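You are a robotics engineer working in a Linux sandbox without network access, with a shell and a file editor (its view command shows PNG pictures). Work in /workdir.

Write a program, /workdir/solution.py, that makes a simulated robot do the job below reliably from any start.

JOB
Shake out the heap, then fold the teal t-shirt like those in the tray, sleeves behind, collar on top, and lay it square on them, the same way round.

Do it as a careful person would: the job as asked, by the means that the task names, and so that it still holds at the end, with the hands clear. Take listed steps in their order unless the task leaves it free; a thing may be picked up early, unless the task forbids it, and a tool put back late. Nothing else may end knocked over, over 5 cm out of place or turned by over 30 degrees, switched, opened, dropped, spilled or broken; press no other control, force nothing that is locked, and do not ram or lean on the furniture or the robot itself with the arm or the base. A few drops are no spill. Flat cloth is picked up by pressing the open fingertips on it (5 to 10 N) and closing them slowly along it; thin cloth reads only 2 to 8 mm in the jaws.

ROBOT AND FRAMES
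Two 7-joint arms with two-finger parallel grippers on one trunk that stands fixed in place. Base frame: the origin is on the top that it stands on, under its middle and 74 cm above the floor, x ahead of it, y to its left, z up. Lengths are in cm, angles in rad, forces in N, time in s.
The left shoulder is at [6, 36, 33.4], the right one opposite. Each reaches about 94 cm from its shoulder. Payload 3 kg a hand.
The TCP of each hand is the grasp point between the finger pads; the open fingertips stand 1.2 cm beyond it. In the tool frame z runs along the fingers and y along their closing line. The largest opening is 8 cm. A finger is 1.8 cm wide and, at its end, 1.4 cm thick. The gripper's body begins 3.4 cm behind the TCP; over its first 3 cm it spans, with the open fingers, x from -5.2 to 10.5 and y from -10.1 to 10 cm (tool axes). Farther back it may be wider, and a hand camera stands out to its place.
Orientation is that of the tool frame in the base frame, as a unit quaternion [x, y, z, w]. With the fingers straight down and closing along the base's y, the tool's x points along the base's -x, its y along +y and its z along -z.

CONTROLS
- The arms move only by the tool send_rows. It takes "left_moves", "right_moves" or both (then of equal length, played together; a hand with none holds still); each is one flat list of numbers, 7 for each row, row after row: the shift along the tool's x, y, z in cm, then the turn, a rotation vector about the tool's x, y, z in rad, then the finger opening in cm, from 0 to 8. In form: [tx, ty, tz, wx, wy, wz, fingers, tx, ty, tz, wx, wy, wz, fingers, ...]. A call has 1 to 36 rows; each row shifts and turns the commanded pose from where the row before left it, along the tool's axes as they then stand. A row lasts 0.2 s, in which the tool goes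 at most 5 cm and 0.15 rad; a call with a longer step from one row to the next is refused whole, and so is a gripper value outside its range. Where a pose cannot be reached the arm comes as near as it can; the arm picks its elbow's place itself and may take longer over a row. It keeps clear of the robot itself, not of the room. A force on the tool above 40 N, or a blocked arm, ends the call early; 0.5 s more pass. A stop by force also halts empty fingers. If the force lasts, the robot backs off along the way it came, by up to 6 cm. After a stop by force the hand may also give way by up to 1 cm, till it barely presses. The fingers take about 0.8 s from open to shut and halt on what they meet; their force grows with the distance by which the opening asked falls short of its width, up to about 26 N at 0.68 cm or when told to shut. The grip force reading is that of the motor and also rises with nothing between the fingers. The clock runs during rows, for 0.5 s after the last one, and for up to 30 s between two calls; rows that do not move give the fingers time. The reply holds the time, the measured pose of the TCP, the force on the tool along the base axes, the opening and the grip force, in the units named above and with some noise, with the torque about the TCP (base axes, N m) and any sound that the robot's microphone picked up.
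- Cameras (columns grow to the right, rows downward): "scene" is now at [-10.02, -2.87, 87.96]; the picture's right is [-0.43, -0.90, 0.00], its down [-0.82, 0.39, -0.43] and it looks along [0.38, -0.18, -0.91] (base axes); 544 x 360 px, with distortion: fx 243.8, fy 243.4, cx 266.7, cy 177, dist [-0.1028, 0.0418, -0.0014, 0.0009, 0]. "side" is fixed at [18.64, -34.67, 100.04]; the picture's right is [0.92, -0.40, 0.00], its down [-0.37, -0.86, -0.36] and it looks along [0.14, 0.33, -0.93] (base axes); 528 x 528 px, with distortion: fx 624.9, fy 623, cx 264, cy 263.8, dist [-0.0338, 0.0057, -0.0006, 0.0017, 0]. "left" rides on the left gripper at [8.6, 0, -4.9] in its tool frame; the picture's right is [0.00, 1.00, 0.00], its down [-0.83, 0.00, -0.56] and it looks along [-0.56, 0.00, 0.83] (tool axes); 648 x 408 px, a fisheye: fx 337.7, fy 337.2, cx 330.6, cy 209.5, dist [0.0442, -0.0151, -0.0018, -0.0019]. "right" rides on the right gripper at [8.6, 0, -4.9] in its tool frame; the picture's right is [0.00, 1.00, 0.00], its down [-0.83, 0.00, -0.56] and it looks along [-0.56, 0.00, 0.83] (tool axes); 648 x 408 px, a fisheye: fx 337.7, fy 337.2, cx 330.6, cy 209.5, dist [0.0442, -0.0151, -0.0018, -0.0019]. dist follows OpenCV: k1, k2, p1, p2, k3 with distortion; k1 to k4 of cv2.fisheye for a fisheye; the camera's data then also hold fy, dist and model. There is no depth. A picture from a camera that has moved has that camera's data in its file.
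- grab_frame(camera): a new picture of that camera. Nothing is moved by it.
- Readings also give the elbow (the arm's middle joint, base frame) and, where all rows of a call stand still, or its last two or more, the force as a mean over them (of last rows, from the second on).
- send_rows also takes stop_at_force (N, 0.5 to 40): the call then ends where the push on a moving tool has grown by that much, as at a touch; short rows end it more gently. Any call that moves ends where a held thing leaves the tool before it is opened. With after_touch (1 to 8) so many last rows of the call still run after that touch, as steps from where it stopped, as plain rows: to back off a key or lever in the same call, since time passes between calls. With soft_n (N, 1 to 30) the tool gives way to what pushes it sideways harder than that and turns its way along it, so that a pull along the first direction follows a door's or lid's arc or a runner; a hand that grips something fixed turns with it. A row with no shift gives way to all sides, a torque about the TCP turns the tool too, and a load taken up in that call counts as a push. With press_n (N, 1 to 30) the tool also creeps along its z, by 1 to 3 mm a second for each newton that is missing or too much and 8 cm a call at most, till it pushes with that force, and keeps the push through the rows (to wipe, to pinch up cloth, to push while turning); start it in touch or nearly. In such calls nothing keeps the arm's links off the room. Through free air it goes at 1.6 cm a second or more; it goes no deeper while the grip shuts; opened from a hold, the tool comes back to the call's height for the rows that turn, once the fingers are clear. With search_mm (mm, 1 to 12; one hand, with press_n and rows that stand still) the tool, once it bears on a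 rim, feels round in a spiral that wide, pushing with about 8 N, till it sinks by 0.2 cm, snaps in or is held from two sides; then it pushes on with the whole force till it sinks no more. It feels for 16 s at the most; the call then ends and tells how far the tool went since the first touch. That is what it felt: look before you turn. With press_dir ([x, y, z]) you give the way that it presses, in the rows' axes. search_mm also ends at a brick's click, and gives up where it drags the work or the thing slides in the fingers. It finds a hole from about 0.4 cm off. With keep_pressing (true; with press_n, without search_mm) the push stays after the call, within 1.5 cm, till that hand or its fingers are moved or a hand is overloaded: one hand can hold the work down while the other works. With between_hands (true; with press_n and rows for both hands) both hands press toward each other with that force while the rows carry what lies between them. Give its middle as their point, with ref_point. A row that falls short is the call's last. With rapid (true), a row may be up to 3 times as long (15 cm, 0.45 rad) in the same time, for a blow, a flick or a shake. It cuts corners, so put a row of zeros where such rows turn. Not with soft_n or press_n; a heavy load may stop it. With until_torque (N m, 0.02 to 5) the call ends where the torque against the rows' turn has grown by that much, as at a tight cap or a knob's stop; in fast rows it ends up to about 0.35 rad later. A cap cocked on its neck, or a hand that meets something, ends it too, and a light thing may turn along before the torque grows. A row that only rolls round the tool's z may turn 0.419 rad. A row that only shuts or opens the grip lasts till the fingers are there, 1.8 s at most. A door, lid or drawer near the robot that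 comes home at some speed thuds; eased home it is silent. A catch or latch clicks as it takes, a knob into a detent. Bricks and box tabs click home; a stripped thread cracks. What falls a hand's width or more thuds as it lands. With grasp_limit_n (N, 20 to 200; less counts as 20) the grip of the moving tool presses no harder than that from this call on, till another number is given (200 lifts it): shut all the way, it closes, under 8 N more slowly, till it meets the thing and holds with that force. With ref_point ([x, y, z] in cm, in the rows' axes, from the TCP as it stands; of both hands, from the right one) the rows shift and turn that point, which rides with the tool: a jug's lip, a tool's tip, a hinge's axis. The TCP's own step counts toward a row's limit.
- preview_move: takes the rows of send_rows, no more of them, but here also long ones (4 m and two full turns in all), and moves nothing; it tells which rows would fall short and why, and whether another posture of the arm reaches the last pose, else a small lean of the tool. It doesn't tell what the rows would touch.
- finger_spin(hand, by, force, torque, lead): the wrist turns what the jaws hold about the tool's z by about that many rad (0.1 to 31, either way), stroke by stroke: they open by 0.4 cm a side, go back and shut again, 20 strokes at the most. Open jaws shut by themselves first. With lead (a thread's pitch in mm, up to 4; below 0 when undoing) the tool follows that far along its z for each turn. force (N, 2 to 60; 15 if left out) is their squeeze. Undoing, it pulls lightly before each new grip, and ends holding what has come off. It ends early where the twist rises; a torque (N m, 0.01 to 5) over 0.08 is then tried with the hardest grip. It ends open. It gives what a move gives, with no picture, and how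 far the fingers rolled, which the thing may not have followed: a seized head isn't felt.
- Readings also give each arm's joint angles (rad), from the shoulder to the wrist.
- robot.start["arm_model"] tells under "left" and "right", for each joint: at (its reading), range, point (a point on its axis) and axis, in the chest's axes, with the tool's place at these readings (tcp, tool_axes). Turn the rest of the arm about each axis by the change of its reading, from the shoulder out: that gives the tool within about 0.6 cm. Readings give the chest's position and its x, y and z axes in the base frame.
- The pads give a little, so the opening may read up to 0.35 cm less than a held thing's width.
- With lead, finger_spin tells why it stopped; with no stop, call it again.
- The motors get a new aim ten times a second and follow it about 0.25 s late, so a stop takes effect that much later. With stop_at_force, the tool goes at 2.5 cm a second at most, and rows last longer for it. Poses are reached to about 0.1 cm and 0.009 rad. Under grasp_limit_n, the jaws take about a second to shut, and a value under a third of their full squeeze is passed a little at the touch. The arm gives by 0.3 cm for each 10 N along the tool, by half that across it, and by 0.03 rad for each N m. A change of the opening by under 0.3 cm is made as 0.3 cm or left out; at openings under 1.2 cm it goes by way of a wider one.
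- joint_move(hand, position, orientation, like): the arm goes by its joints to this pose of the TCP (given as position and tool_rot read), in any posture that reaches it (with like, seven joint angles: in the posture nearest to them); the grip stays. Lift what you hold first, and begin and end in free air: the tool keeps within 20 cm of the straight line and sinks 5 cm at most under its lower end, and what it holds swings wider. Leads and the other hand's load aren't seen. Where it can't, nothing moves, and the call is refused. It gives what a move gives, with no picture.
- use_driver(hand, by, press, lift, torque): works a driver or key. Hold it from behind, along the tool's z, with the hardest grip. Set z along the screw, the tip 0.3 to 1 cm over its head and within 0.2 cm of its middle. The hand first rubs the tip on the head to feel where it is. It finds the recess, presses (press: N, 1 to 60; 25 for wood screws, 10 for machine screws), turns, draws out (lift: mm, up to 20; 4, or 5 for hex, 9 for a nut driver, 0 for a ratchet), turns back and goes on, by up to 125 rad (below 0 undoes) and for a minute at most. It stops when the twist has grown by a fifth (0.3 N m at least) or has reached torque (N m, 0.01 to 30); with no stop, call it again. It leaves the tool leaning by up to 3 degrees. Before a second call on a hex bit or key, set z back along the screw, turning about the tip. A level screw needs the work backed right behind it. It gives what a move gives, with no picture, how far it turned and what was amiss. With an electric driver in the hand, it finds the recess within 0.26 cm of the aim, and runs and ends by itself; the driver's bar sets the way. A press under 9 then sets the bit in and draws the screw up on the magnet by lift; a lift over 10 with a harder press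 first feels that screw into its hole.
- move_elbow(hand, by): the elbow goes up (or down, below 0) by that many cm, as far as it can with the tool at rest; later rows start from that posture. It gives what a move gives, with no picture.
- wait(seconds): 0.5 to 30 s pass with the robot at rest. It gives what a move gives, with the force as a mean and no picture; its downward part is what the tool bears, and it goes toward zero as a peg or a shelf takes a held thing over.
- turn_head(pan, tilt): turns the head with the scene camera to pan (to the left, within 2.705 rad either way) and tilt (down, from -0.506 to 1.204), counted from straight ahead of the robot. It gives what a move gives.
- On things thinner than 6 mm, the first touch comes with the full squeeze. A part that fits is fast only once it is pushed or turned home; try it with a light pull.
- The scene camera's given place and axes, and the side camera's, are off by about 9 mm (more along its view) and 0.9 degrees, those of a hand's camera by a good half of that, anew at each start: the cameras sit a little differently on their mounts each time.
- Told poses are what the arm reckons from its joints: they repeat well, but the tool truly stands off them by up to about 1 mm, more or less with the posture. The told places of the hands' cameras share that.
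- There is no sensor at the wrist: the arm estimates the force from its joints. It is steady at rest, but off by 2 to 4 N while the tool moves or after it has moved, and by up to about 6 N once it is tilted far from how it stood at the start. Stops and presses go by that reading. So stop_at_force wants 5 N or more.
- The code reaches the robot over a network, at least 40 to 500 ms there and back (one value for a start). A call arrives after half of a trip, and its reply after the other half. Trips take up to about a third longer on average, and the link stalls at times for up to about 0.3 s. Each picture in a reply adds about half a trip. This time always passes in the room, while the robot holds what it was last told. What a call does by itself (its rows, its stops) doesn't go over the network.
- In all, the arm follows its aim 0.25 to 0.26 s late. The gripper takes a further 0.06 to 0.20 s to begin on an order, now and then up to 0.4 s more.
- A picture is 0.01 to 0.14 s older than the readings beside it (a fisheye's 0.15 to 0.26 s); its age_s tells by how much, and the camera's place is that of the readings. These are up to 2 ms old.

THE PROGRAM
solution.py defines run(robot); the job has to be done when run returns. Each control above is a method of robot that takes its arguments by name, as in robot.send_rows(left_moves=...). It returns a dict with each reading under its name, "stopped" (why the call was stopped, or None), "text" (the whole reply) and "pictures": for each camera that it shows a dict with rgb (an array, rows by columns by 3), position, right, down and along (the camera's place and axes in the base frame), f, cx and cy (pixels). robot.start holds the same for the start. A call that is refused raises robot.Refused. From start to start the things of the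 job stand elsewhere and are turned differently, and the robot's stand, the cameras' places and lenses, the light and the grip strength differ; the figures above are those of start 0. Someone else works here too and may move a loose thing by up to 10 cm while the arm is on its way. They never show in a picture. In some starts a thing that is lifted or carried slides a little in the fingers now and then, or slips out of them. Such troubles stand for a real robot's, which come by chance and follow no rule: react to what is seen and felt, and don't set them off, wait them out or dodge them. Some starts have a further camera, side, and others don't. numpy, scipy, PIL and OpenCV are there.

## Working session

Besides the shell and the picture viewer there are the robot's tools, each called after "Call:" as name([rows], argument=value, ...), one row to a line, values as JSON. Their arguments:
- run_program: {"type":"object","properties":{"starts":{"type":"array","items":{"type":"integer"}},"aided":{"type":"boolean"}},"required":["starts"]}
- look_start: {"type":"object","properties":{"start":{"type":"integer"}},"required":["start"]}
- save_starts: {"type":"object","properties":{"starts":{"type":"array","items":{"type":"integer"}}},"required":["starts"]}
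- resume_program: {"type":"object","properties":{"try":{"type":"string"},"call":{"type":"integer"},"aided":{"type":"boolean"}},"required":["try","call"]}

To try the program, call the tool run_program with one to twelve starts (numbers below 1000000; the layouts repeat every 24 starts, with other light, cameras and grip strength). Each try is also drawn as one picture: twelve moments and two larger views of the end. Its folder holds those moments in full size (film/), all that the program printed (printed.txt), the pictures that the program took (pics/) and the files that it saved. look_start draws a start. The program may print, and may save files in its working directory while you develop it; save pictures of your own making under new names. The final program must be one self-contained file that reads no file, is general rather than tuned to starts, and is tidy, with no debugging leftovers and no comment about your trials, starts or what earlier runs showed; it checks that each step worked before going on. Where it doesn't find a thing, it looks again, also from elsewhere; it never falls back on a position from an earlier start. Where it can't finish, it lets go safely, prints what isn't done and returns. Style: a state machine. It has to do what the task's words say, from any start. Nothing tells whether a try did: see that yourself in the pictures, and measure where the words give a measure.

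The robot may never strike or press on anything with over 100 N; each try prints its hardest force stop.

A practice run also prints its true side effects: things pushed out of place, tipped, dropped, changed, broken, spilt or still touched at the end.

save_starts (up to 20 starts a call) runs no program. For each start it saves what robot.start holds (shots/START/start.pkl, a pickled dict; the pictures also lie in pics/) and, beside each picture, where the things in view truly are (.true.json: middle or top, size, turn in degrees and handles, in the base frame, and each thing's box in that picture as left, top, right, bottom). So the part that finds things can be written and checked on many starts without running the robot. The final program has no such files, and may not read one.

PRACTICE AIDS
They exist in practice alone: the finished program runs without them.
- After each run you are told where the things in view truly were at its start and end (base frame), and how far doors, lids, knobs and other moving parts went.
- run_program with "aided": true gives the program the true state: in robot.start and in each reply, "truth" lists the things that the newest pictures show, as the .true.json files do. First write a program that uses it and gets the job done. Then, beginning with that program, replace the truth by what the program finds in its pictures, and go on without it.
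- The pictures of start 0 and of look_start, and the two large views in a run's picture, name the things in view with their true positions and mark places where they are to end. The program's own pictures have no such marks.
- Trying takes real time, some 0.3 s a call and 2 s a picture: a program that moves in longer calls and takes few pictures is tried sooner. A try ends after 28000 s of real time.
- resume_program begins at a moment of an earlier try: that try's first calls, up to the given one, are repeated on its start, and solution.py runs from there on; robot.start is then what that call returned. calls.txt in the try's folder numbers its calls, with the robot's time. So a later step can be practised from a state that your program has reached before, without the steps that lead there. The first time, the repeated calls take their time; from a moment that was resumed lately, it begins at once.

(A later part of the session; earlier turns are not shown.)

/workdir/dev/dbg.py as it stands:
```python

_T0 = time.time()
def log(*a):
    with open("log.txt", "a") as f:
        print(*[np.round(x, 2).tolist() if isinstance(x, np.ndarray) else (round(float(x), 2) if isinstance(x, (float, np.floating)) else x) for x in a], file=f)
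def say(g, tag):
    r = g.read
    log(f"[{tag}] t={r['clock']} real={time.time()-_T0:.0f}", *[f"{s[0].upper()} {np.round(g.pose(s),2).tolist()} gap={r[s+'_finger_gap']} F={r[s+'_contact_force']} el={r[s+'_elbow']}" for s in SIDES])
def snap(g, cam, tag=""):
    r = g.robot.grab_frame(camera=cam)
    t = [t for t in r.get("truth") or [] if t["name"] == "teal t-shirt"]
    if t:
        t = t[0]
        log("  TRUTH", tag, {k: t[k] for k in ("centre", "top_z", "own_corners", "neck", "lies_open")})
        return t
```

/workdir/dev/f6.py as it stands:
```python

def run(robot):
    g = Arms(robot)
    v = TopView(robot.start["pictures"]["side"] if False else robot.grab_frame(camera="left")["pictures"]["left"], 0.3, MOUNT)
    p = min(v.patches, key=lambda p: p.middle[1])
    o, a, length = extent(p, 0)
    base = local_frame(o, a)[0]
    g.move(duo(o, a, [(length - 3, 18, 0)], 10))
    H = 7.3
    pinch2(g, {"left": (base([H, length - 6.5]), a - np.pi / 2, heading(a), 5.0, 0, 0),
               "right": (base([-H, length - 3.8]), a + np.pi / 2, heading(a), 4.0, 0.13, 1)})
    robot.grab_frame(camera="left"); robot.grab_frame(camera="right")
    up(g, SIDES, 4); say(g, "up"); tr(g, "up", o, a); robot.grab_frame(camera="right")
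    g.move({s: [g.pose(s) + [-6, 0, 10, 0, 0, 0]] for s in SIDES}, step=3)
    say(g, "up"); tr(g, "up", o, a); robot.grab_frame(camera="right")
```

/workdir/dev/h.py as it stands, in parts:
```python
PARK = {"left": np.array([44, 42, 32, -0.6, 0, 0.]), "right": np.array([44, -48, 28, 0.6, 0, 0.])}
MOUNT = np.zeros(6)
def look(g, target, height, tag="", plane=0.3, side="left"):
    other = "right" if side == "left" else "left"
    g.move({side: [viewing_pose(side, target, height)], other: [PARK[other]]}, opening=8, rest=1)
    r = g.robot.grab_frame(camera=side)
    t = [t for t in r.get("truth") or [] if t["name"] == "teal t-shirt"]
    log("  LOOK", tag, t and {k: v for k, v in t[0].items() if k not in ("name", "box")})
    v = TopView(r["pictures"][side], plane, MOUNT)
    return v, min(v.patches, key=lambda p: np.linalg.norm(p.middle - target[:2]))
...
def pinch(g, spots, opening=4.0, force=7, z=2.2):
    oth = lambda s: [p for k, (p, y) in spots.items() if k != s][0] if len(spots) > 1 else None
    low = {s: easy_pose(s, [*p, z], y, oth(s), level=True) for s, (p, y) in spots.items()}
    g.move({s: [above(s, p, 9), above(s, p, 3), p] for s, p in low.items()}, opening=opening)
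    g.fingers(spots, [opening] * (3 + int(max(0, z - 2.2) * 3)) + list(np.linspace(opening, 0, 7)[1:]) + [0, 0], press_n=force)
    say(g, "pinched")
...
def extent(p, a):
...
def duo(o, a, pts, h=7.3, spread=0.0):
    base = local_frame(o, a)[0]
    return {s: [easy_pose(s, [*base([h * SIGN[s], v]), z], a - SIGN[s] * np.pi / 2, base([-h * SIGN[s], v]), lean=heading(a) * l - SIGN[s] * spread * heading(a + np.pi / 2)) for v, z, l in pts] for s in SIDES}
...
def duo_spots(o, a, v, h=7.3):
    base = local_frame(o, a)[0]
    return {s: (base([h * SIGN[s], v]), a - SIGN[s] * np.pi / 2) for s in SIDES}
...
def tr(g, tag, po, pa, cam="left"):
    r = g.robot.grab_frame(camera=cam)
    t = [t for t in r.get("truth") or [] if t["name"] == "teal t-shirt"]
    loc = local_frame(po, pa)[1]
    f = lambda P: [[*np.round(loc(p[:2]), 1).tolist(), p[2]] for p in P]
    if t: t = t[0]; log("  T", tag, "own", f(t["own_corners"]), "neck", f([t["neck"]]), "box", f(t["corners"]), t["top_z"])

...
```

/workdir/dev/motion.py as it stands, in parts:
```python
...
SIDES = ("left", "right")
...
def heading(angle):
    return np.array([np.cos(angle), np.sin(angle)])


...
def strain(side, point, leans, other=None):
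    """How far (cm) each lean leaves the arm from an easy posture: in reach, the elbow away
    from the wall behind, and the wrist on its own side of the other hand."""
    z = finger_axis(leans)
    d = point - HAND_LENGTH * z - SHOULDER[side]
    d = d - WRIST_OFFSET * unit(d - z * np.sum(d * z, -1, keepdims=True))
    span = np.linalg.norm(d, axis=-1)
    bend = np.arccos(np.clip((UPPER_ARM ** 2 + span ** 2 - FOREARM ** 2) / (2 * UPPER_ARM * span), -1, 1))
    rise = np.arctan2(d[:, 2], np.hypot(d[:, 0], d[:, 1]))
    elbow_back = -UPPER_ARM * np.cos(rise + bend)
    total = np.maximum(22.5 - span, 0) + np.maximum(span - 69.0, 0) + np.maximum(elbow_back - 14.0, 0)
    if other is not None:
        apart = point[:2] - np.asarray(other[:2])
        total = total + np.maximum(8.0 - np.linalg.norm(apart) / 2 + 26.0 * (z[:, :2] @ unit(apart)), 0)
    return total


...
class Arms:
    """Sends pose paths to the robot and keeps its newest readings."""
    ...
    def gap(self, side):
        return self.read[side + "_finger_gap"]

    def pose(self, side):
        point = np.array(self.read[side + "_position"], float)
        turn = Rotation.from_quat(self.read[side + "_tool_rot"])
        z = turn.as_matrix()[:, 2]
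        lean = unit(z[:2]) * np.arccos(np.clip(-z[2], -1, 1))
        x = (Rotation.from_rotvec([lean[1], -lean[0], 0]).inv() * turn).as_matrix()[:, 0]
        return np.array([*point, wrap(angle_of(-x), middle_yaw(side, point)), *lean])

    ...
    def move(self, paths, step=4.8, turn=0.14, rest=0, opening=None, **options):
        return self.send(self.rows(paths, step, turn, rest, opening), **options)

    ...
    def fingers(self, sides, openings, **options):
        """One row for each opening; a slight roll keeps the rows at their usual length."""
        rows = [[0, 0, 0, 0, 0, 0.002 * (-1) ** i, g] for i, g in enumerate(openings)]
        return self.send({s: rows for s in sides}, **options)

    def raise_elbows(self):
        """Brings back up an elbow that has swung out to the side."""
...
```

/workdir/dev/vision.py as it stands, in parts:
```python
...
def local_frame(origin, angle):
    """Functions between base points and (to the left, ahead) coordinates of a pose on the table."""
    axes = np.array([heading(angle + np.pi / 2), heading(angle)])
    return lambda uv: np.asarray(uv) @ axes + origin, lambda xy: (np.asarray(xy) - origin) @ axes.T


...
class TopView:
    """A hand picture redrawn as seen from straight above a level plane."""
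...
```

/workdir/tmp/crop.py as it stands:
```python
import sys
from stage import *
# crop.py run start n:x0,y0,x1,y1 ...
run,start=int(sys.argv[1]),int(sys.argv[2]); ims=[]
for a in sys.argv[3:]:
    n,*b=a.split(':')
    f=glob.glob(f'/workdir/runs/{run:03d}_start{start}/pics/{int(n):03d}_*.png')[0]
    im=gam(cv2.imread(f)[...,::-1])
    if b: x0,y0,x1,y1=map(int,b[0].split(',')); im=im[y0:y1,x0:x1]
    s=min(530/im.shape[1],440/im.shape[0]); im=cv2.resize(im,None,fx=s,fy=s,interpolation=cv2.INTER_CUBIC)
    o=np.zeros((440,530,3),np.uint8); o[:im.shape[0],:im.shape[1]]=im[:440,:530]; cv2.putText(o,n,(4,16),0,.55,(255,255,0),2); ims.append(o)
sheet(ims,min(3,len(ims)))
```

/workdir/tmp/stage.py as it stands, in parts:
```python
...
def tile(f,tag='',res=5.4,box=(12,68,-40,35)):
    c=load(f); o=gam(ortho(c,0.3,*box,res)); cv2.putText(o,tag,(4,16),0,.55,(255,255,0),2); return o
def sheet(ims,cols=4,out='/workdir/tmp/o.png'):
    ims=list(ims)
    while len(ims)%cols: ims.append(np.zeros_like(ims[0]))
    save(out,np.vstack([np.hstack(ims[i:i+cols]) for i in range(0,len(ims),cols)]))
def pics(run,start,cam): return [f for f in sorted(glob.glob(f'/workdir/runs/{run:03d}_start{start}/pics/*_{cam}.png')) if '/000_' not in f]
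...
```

View /workdir/tmp/o.png

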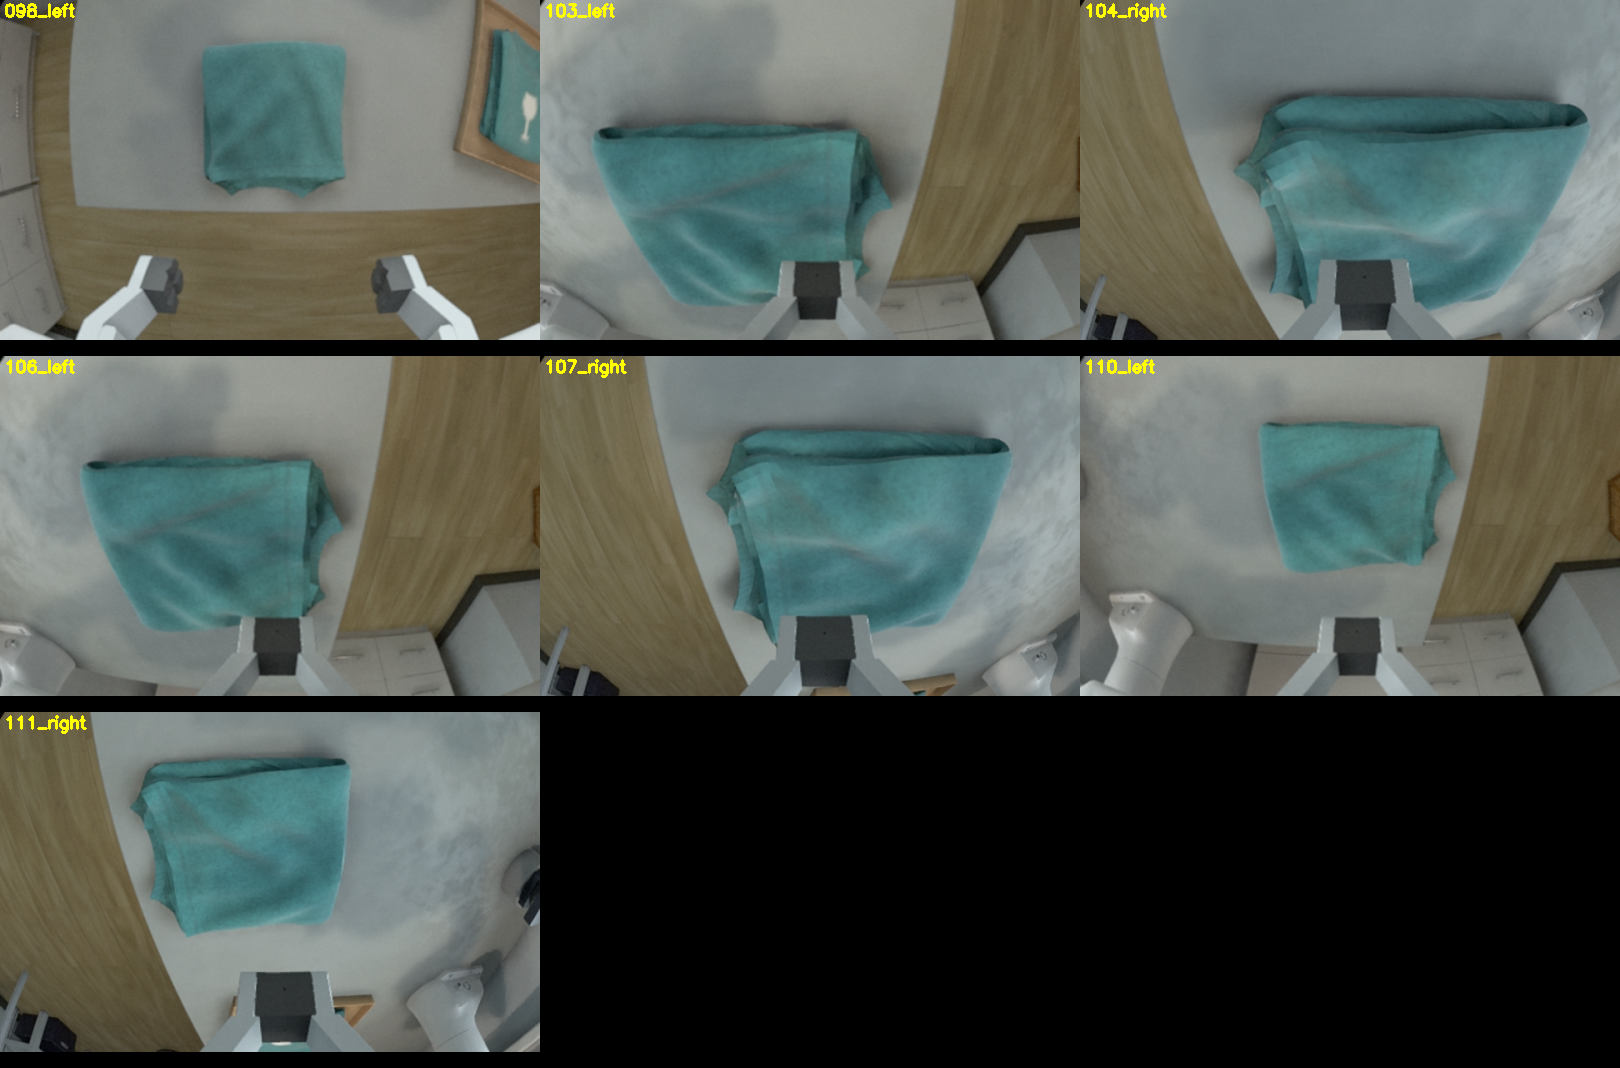

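```bash
cd /workdir && sed -i 's/np.maximum(8.0 - np.linalg.norm(apart)/np.maximum(11.5 - np.linalg.norm(apart)/' dev/motion.py && sed -i 's/    H = 7.3/    H = 7.3; g.raise_elbows()/; s/    robot.grab_frame(camera="left"); robot.grab_frame(camera="right")/    if g.gap("left") + g.gap("right") < 0.1: return\n    robot.grab_frame(camera="left"); robot.grab_frame(camera="right")/' dev/f6.py && cat dev/motion.py dev/vision.py dev/dbg.py dev/h.py dev/f6.py > solution.py
```

```text
(no output)
```

Call:
resume_program(try="014_start3", call=71, aided=true)

```text
start 3: the program ran to its end; ended at 172 s after 14 calls; force stops 0; side effects: shop tee is still touched; picture: runs/019_start3/film.png
truly, at the start (base frame, cm): teal t-shirt middle [23.1, -18.0, 3.2], its own corners (two of the hem, then the upper outer ends) [[31.0, -18.6, 0.1], [23.7, -18.4, 0.1], [19.6, -7.5, 0.1], [27.4, -26.4, 0.1]], the middle of its top edge [15.1, -14.6, 0.5], 20% lying open
truly, at the end (base frame, cm): teal t-shirt middle [46.5, -4.5, 6.5], its own corners (two of the hem, then the upper outer ends) [[51.4, -13.5, 13.7], [50.9, -1.6, 12.9], [48.7, -6.8, 6.2], [47.8, -8.2, 1.2]], the middle of its top edge [53.0, 2.7, 3.8], 20% lying open; folded teal t-shirt middle [42.4, 38.6, 3.5], turned 77.0 degrees; folded teal t-shirt middle [41.5, 38.7, 1.4], turned 75.0 degrees; t-shirt tray middle [41.8, 38.3, 1.2], turned 76.0 degrees
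```

```bash
cd /workdir; cut -c1-330 runs/019_start3/log.txt; cd tmp; python3 sheet.py 19 left right c=3
```

```text
extent: width [20.31, 19.08] length 22.19
elbow left 17.64 [24.12, 30.11, 59.91]
elbow right 11.45 [17.8, -25.3, 61.9]
[pinched] t=165.8 real=41 L [53.93, 0.51, 2.22, -1.57, 0.0, -0.2] gap=0.78 F=[0.4, 0.4, 8.6] el=[30.78, 27.2, 52.81] R [54.68, -13.71, 2.01, 1.57, -0.12, 0.2] gap=0.68 F=[1.9, 0.6, 6.8] el=[23.0, -16.18, 53.1]
[up] t=168.4 real=67 L [53.88, 0.61, 5.84, -1.57, 0.0, -0.2] gap=0.78 F=[0.5, -0.1, -2.3] el=[29.19, 28.21, 55.01] R [54.56, -13.69, 5.67, 1.57, -0.13, 0.2] gap=0.42 F=[-1.4, -0.4, 0.5] el=[21.29, -17.19, 55.29]
  T up own [[-6.5, 19.1, 3.6], [4.9, 18.6, 2.7], [-2.5, 12.5, 2.0], [-5.9, 8.9, 0.9]] neck [[-0.5, 20.6, 0.3]] box [[8.7, 19.0, 1.5], [11.0, 2.3, 1.6], [-8.6, 0.7, 1.8], [-9.3, 19.6, 0.3]] 6.8
[up] t=171.1 real=96 L [47.87, 0.58, 15.82, -1.57, 0.0, -0.2] gap=0.78 F=[1.2, -0.6, 0.0] el=[20.71, 30.09, 62.01] R [48.61, -13.75, 15.69, 1.57, -0.13, 0.2] gap=0.42 F=[-0.7, 0.0, 0.3] el=[14.5, -25.89, 63.28]
  T up own [[-6.9, 13.2, 13.7], [5.0, 12.7, 12.9], [-0.2, 10.6, 6.2], [-1.6, 9.6, 1.3]] neck [[9.3, 14.8, 3.8]] box [[12.3, 14.4, 8.5], [11.9, 2.5, 3.2], [-7.2, 1.7, 2.6], [-6.9, 13.2, 13.7]] 16.6
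7 pictures
```

View /workdir/tmp/o.png

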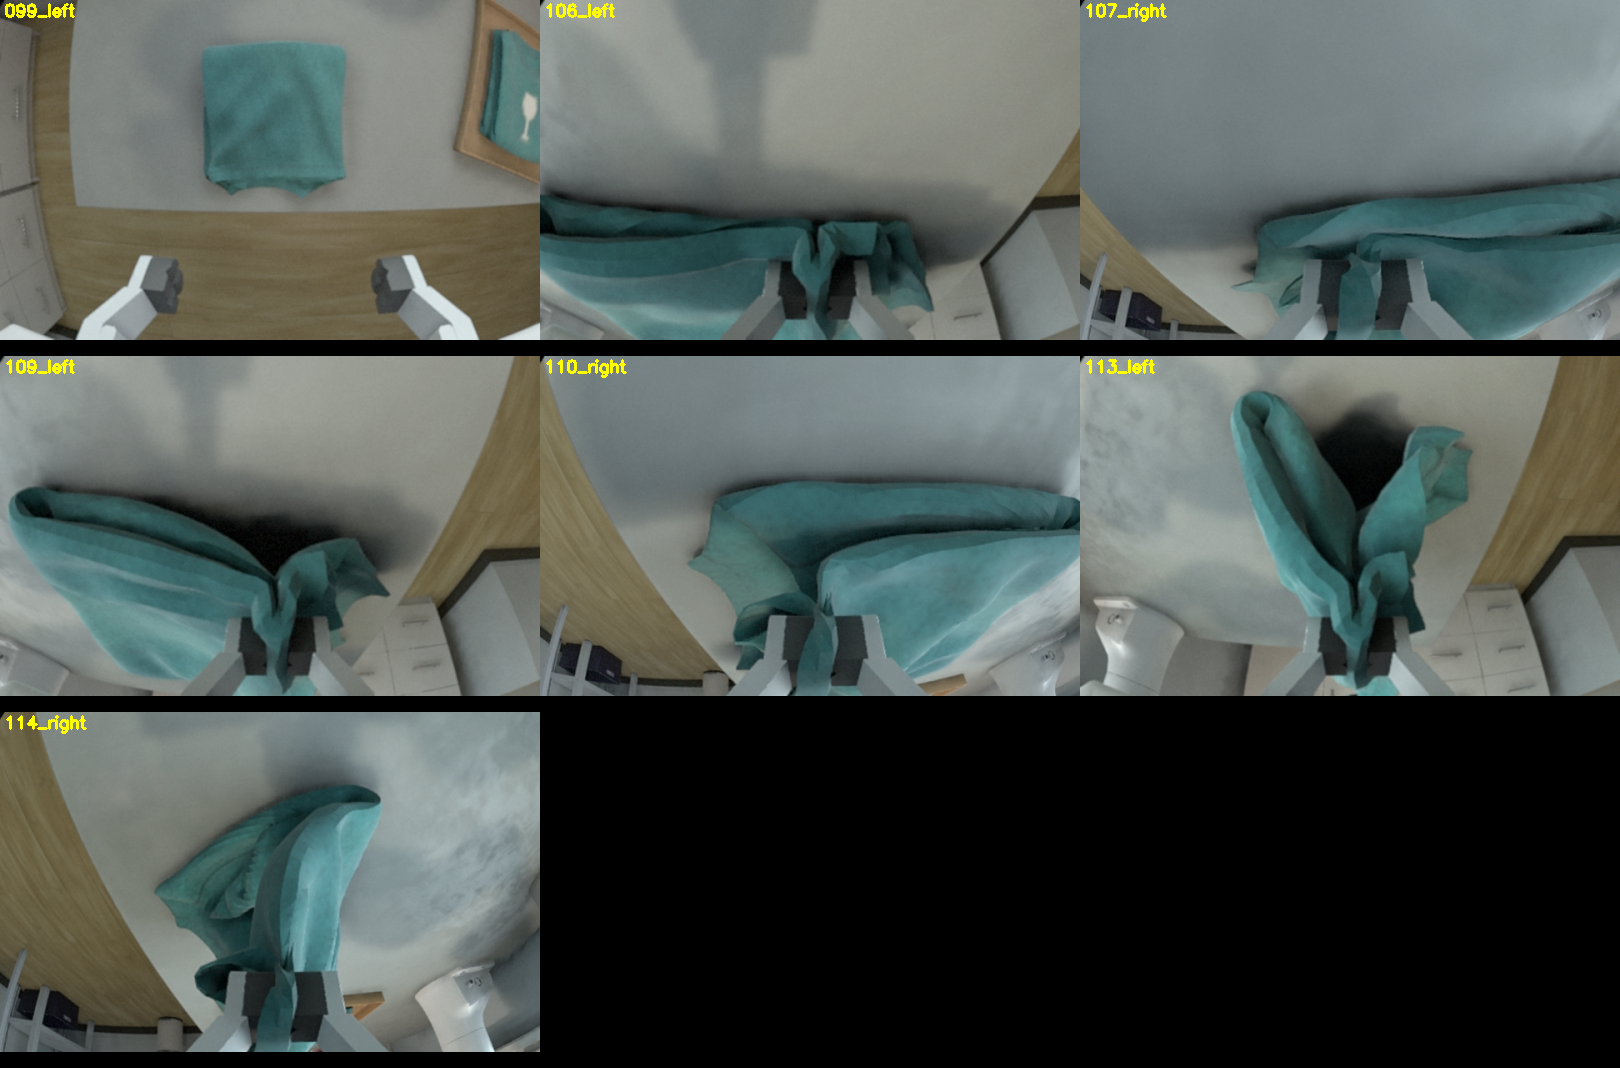

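```bash
cd /workdir && cat >> dev/h.py <<'EOF'
def leave(g, po, pa):
    g.move({"right": [g.pose("right") + [0, -14, 5, 0, 0, 0]]})
    g.move({"right": [np.array([48, -8, 25, 1.2, 0, 0])]})
    g.move({"right": [PARK["right"]], "left": [np.array([48, 45, 22, -1.2, 0, 0])]})
    v, p = look(g, po, 38, "done", plane=6); tr(g, "end", po, pa)
    pb = local_frame(po, pa)[0]
    g.move({"left": [np.array([*pb([-18, 0]), 16, pa + 0.9, *(heading(pa + 1.57) * 0.3)])]}, rest=1); g.robot.grab_frame(camera="left")
EOF
cat > dev/f7.py <<'EOF'

def run(robot):
    g = Arms(robot)
    v = TopView(robot.grab_frame(camera="left")["pictures"]["left"], 0.3, MOUNT)
    p = min(v.patches, key=lambda p: p.middle[1])
    o, a, length = extent(p, 0)
    base = local_frame(o, a)[0]
    H = 7.3
    g.move(duo(o, a, [(3, 16, 0)], 10)); g.raise_elbows()
    pinch(g, duo_spots(o, a, 2.0, H), opening=5.0, z=3.0)
    if min(g.gap("left"), g.gap("right")) < 0.1: return
    g.move(duo(o, a, [(3, 8, 0), (9, 18, 0), (17, 25, 0), (17, 31, 0)], H), step=3.5, rest=1)
    say(g, "lifted"); tr(g, "hang", o, a); robot.grab_frame(camera="right"); robot.grab_frame(camera="scene")
    po, pa = np.array([42.4, 38.6]), np.radians(-13)
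    spread = 0.2
    g.move(duo(po, pa, [(-11, 30, -0.3)], H, spread), step=3.5, rest=2); tr(g, "over", po, pa)
    for q in [(-11, 25, -0.3), (-5, 23.5, -0.3), (1, 19, -0.2), (6, 13, -0.1), (10, 7.8, 0)]:
        g.move(duo(po, pa, [q], H, spread), step=2.5); tr(g, q, po, pa)
    say(g, "laid")
    g.fingers(SIDES, [3.5] * 3)
    g.move(duo(po, pa, [(11.5, 9, 0), (11.5, 14, 0)], H, spread), step=2)
    leave(g, po, pa)
EOF
cat dev/motion.py dev/vision.py dev/dbg.py dev/h.py dev/f7.py > solution.py
```

```text
(no output)
```

Call:
resume_program(try="014_start3", call=71, aided=true)

```text
start 3: the program ran to its end; ended at 205 s after 32 calls; force stops 0; side effects: none; picture: runs/020_start3/film.png
truly, at the start (base frame, cm): teal t-shirt middle [23.1, -18.0, 3.2], its own corners (two of the hem, then the upper outer ends) [[31.0, -18.6, 0.1], [23.7, -18.4, 0.1], [19.6, -7.5, 0.1], [27.4, -26.4, 0.1]], the middle of its top edge [15.1, -14.6, 0.5], 20% lying open
truly, at the end (base frame, cm): teal t-shirt middle [46.2, 37.1, 5.9], its own corners (two of the hem, then the upper outer ends) [[36.7, 33.3, 5.1], [41.2, 45.8, 5.4], [40.6, 38.0, 5.8], [43.9, 31.0, 6.7]], the middle of its top edge [34.0, 38.9, 4.7], 30% lying open; folded teal t-shirt middle [42.5, 38.6, 3.5], turned 77.0 degrees; folded teal t-shirt middle [41.5, 38.7, 1.4], turned 75.0 degrees; t-shirt tray middle [41.8, 38.3, 1.2], turned 76.0 degrees
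```

```bash
cd /workdir; cut -c1-330 runs/020_start3/log.txt; cd tmp; python3 sheet.py 20 left right scene c=4
```

```text
extent: width [20.31, 19.08] length 22.19
elbow left 17.14 [17.42, 33.11, 63.91]
elbow right 14.23 [6.8, -27.82, 64.99]
[pinched] t=166.7 real=38 L [40.27, 0.33, 2.2, -1.57, 0.01, -0.2] gap=0.81 F=[0.0, -1.4, 7.3] el=[28.29, 27.91, 55.8] R [40.24, -13.86, 2.43, 1.58, -0.01, 0.19] gap=0.83 F=[-1.7, -0.2, 5.8] el=[25.78, -32.59, 59.18]
[lifted] t=170.2 real=63 L [55.3, 0.76, 30.57, -1.57, -0.0, -0.2] gap=0.75 F=[0.3, -1.0, -1.2] el=[20.8, 35.02, 62.5] R [55.09, -13.99, 30.85, 1.57, 0.0, 0.21] gap=0.78 F=[-0.9, 1.3, 0.0] el=[11.69, -31.31, 65.19]
  T hang own [[-6.4, 18.6, 12.5], [5.0, 19.8, 13.0], [-3.0, 16.5, 18.3], [-6.9, 16.9, 22.1]] neck [[-1.5, 16.3, 9.6]] box [[6.5, 23.8, 15.5], [10.4, 16.8, 29.1], [-10.1, 16.2, 28.4], [-9.8, 20.6, 14.6]] 31.9
  T over own [[-5.9, -10.6, 11.4], [5.0, -9.2, 12.4], [-2.6, -12.5, 17.4], [-6.8, -11.9, 21.1]] neck [[-1.1, -13.3, 8.9]] box [[7.0, -5.5, 14.9], [10.2, -11.8, 28.7], [-9.5, -12.5, 26.3], [-9.4, -8.4, 13.4]] 31.5
  T (-11, 25, -0.3) own [[-6.1, -10.7, 6.5], [5.1, -9.5, 7.2], [-2.6, -12.5, 12.4], [-6.9, -12.0, 16.2]] neck [[-1.2, -13.1, 4.0]] box [[7.0, -5.7, 9.7], [9.0, -13.3, 20.8], [-9.5, -12.6, 21.4], [-9.6, -8.6, 8.5]] 26.4
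  T (-5, 23.5, -0.3) own [[-6.3, -4.9, 5.0], [5.6, -4.2, 5.6], [-0.9, -7.0, 9.7], [-7.0, -6.0, 14.6]] neck [[-1.3, -11.8, 3.8]] box [[7.1, -0.4, 7.8], [8.2, -9.3, 13.8], [-6.3, -11.8, 4.4], [-9.6, -2.6, 6.9]] 24.8
  T (1, 19, -0.2) own [[-6.6, -4.8, 4.7], [5.8, -3.9, 4.8], [-1.0, -2.2, 5.7], [-7.0, -0.4, 10.1]] neck [[-1.7, -11.8, 4.5]] box [[10.1, 1.5, 19.0], [4.9, -12.4, 6.1], [-10.1, -8.5, 3.6], [-8.9, 2.8, 11.7]] 20.3
  T (6, 13, -0.1) own [[-6.5, -4.5, 5.1], [6.2, -3.6, 5.0], [-1.1, -2.2, 5.6], [-6.9, 2.4, 6.7]] neck [[-1.8, -10.8, 4.7]] box [[9.7, 7.1, 8.4], [5.8, -10.6, 6.2], [-7.3, -11.2, 3.8], [-9.1, 7.0, 8.0]] 14.3
  T (10, 7.8, 0) own [[-6.4, -4.3, 5.2], [6.8, -2.7, 5.5], [-1.0, -1.5, 6.0], [-7.1, 3.3, 6.6]] neck [[-1.5, -8.3, 4.7]] box [[10.2, 10.4, 7.9], [7.3, -7.6, 5.9], [-10.4, -7.1, 4.8], [-9.4, 10.9, 6.3]] 9.2
[laid] t=186.6 real=249 L [53.7, 43.47, 7.83, -1.8, -0.05, -0.2] gap=0.73 F=[-1.3, -0.3, 0.2] el=[22.1, 46.08, 59.9] R [50.58, 29.22, 7.85, 1.35, 0.05, 0.2] gap=0.78 F=[-1.6, 0.2, 2.7] el=[29.7, -14.99, 41.41]
  LOOK done {'centre': [46.2, 37.1, 5.9], 'corners': [[57.4, 45.2, 5.4], [36.4, 47.3, 5.8], [33.2, 30.1, 4.6], [52.9, 26.3, 6.4]], 'top_z': 8.4, 'own_corners': [[36.7, 33.3, 5.1], [41.2, 45.8, 5.4], [40.6, 38.0, 5.8], [43.9, 31.0, 6.7]], 'lies_open': 0.3, 'neck': [34.0, 38.9, 4.7]}
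  T end own [[-6.4, -4.4, 5.1], [6.7, -2.8, 5.4], [-1.0, -1.6, 5.8], [-7.1, 3.2, 6.7]] neck [[-1.6, -8.3, 4.7]] box [[9.8, 13.1, 5.4], [7.1, -7.8, 5.8], [-10.4, -7.1, 4.6], [-9.6, 13.0, 6.4]] 8.4
13 pictures
```

View /workdir/tmp/o.png

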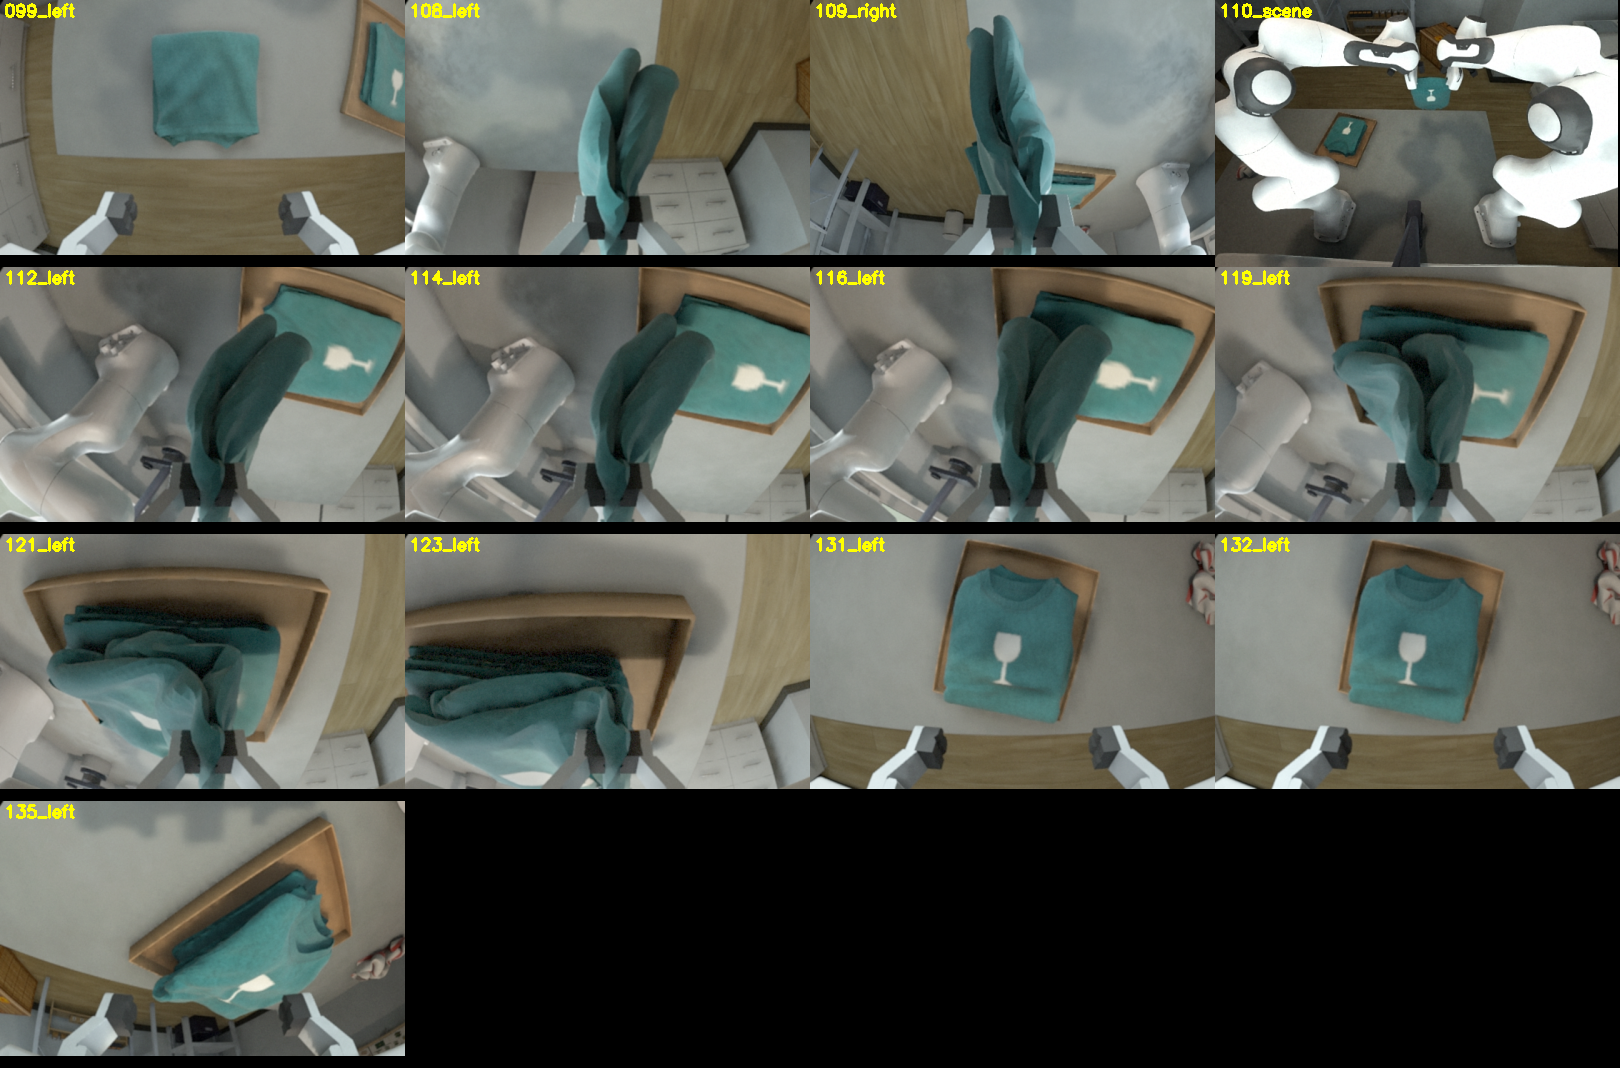

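```bash
cd /workdir/tmp && python3 crop.py 20 3 131:180,0,480,320 135:200,20,580,350 123:0,100,500,408 119:150,0,600,408 121:50,40,550,408 108:240,40,480,408
```

```text
(no output)
```

View /workdir/tmp/o.png

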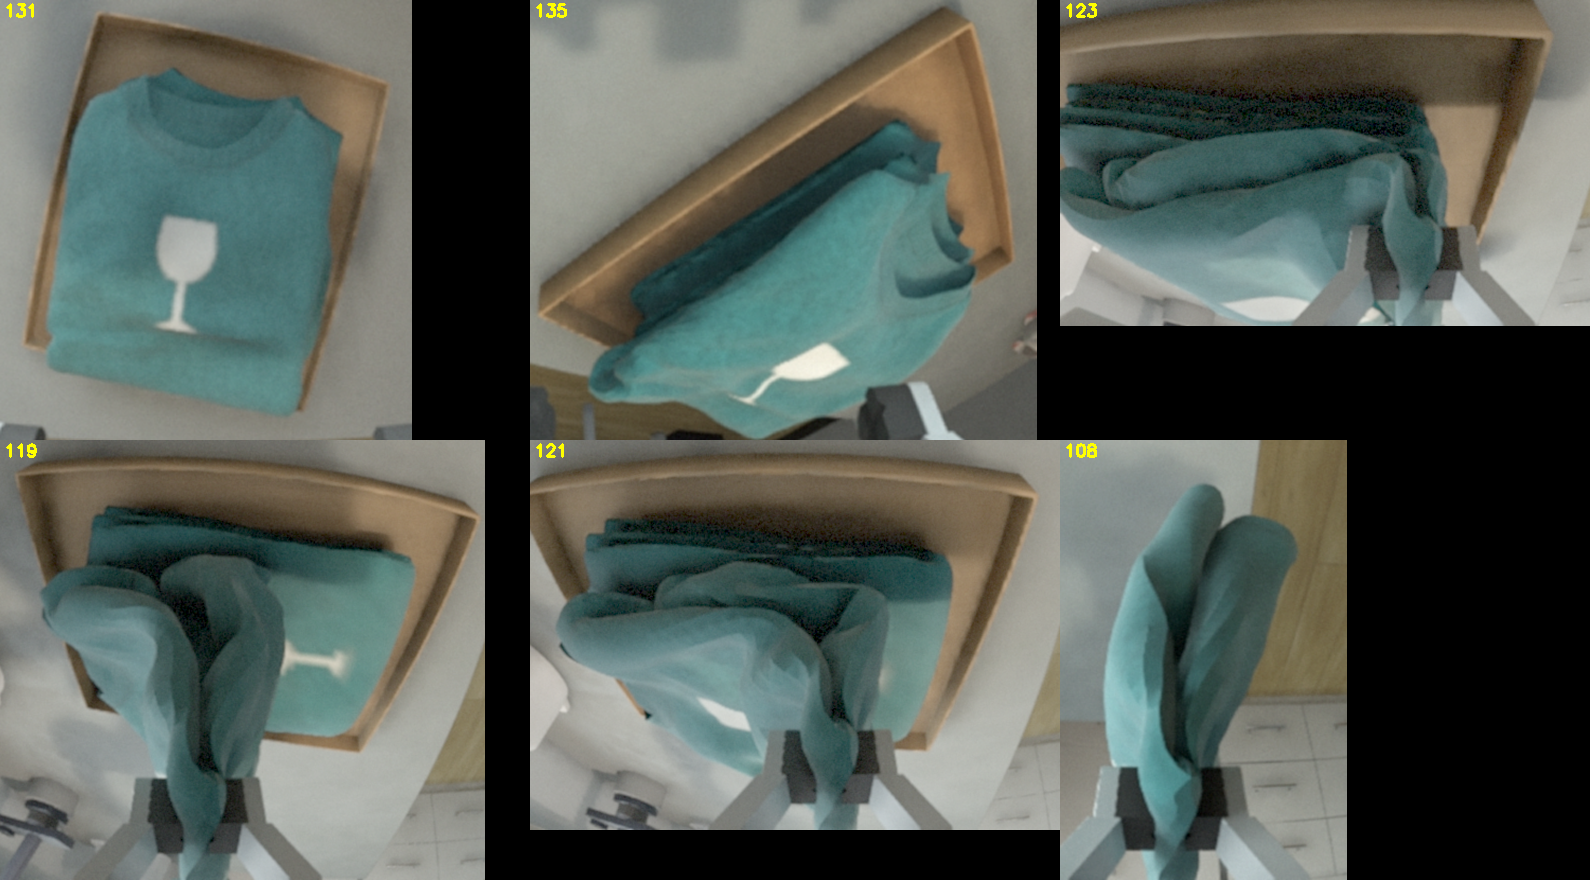

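```bash
cd /workdir/tmp && python3 - <<'EOF'
from stage import *
import re
ims=[]
for s in range(12):
    fs=pics(9,s,'left')
    f=fs[2]; box=(12,68,-40,35); res=5.4
    o=tile(f,str(s))
    L=open(f'/workdir/runs/009_start{s}/log.txt').read()
    m=re.search(r"TRUTH lay1 (.*)",L); v=re.search(r"variant (\d)",L)[1]
    if m:
        t=eval(m[1])
        for i,c in enumerate(t['own_corners']+[t['neck']]):
            cv2.putText(o,'HHSSN'[i],(int((box[3]-c[1])*res)-5,int((box[1]-c[0])*res)+5),0,.5,(255,0,0),2)
    cv2.putText(o,'v'+v,(40,16),0,.55,(255,255,0),2)
    ims.append(o)
sheet(ims,4)
EOF
```

```text
(no output)
```

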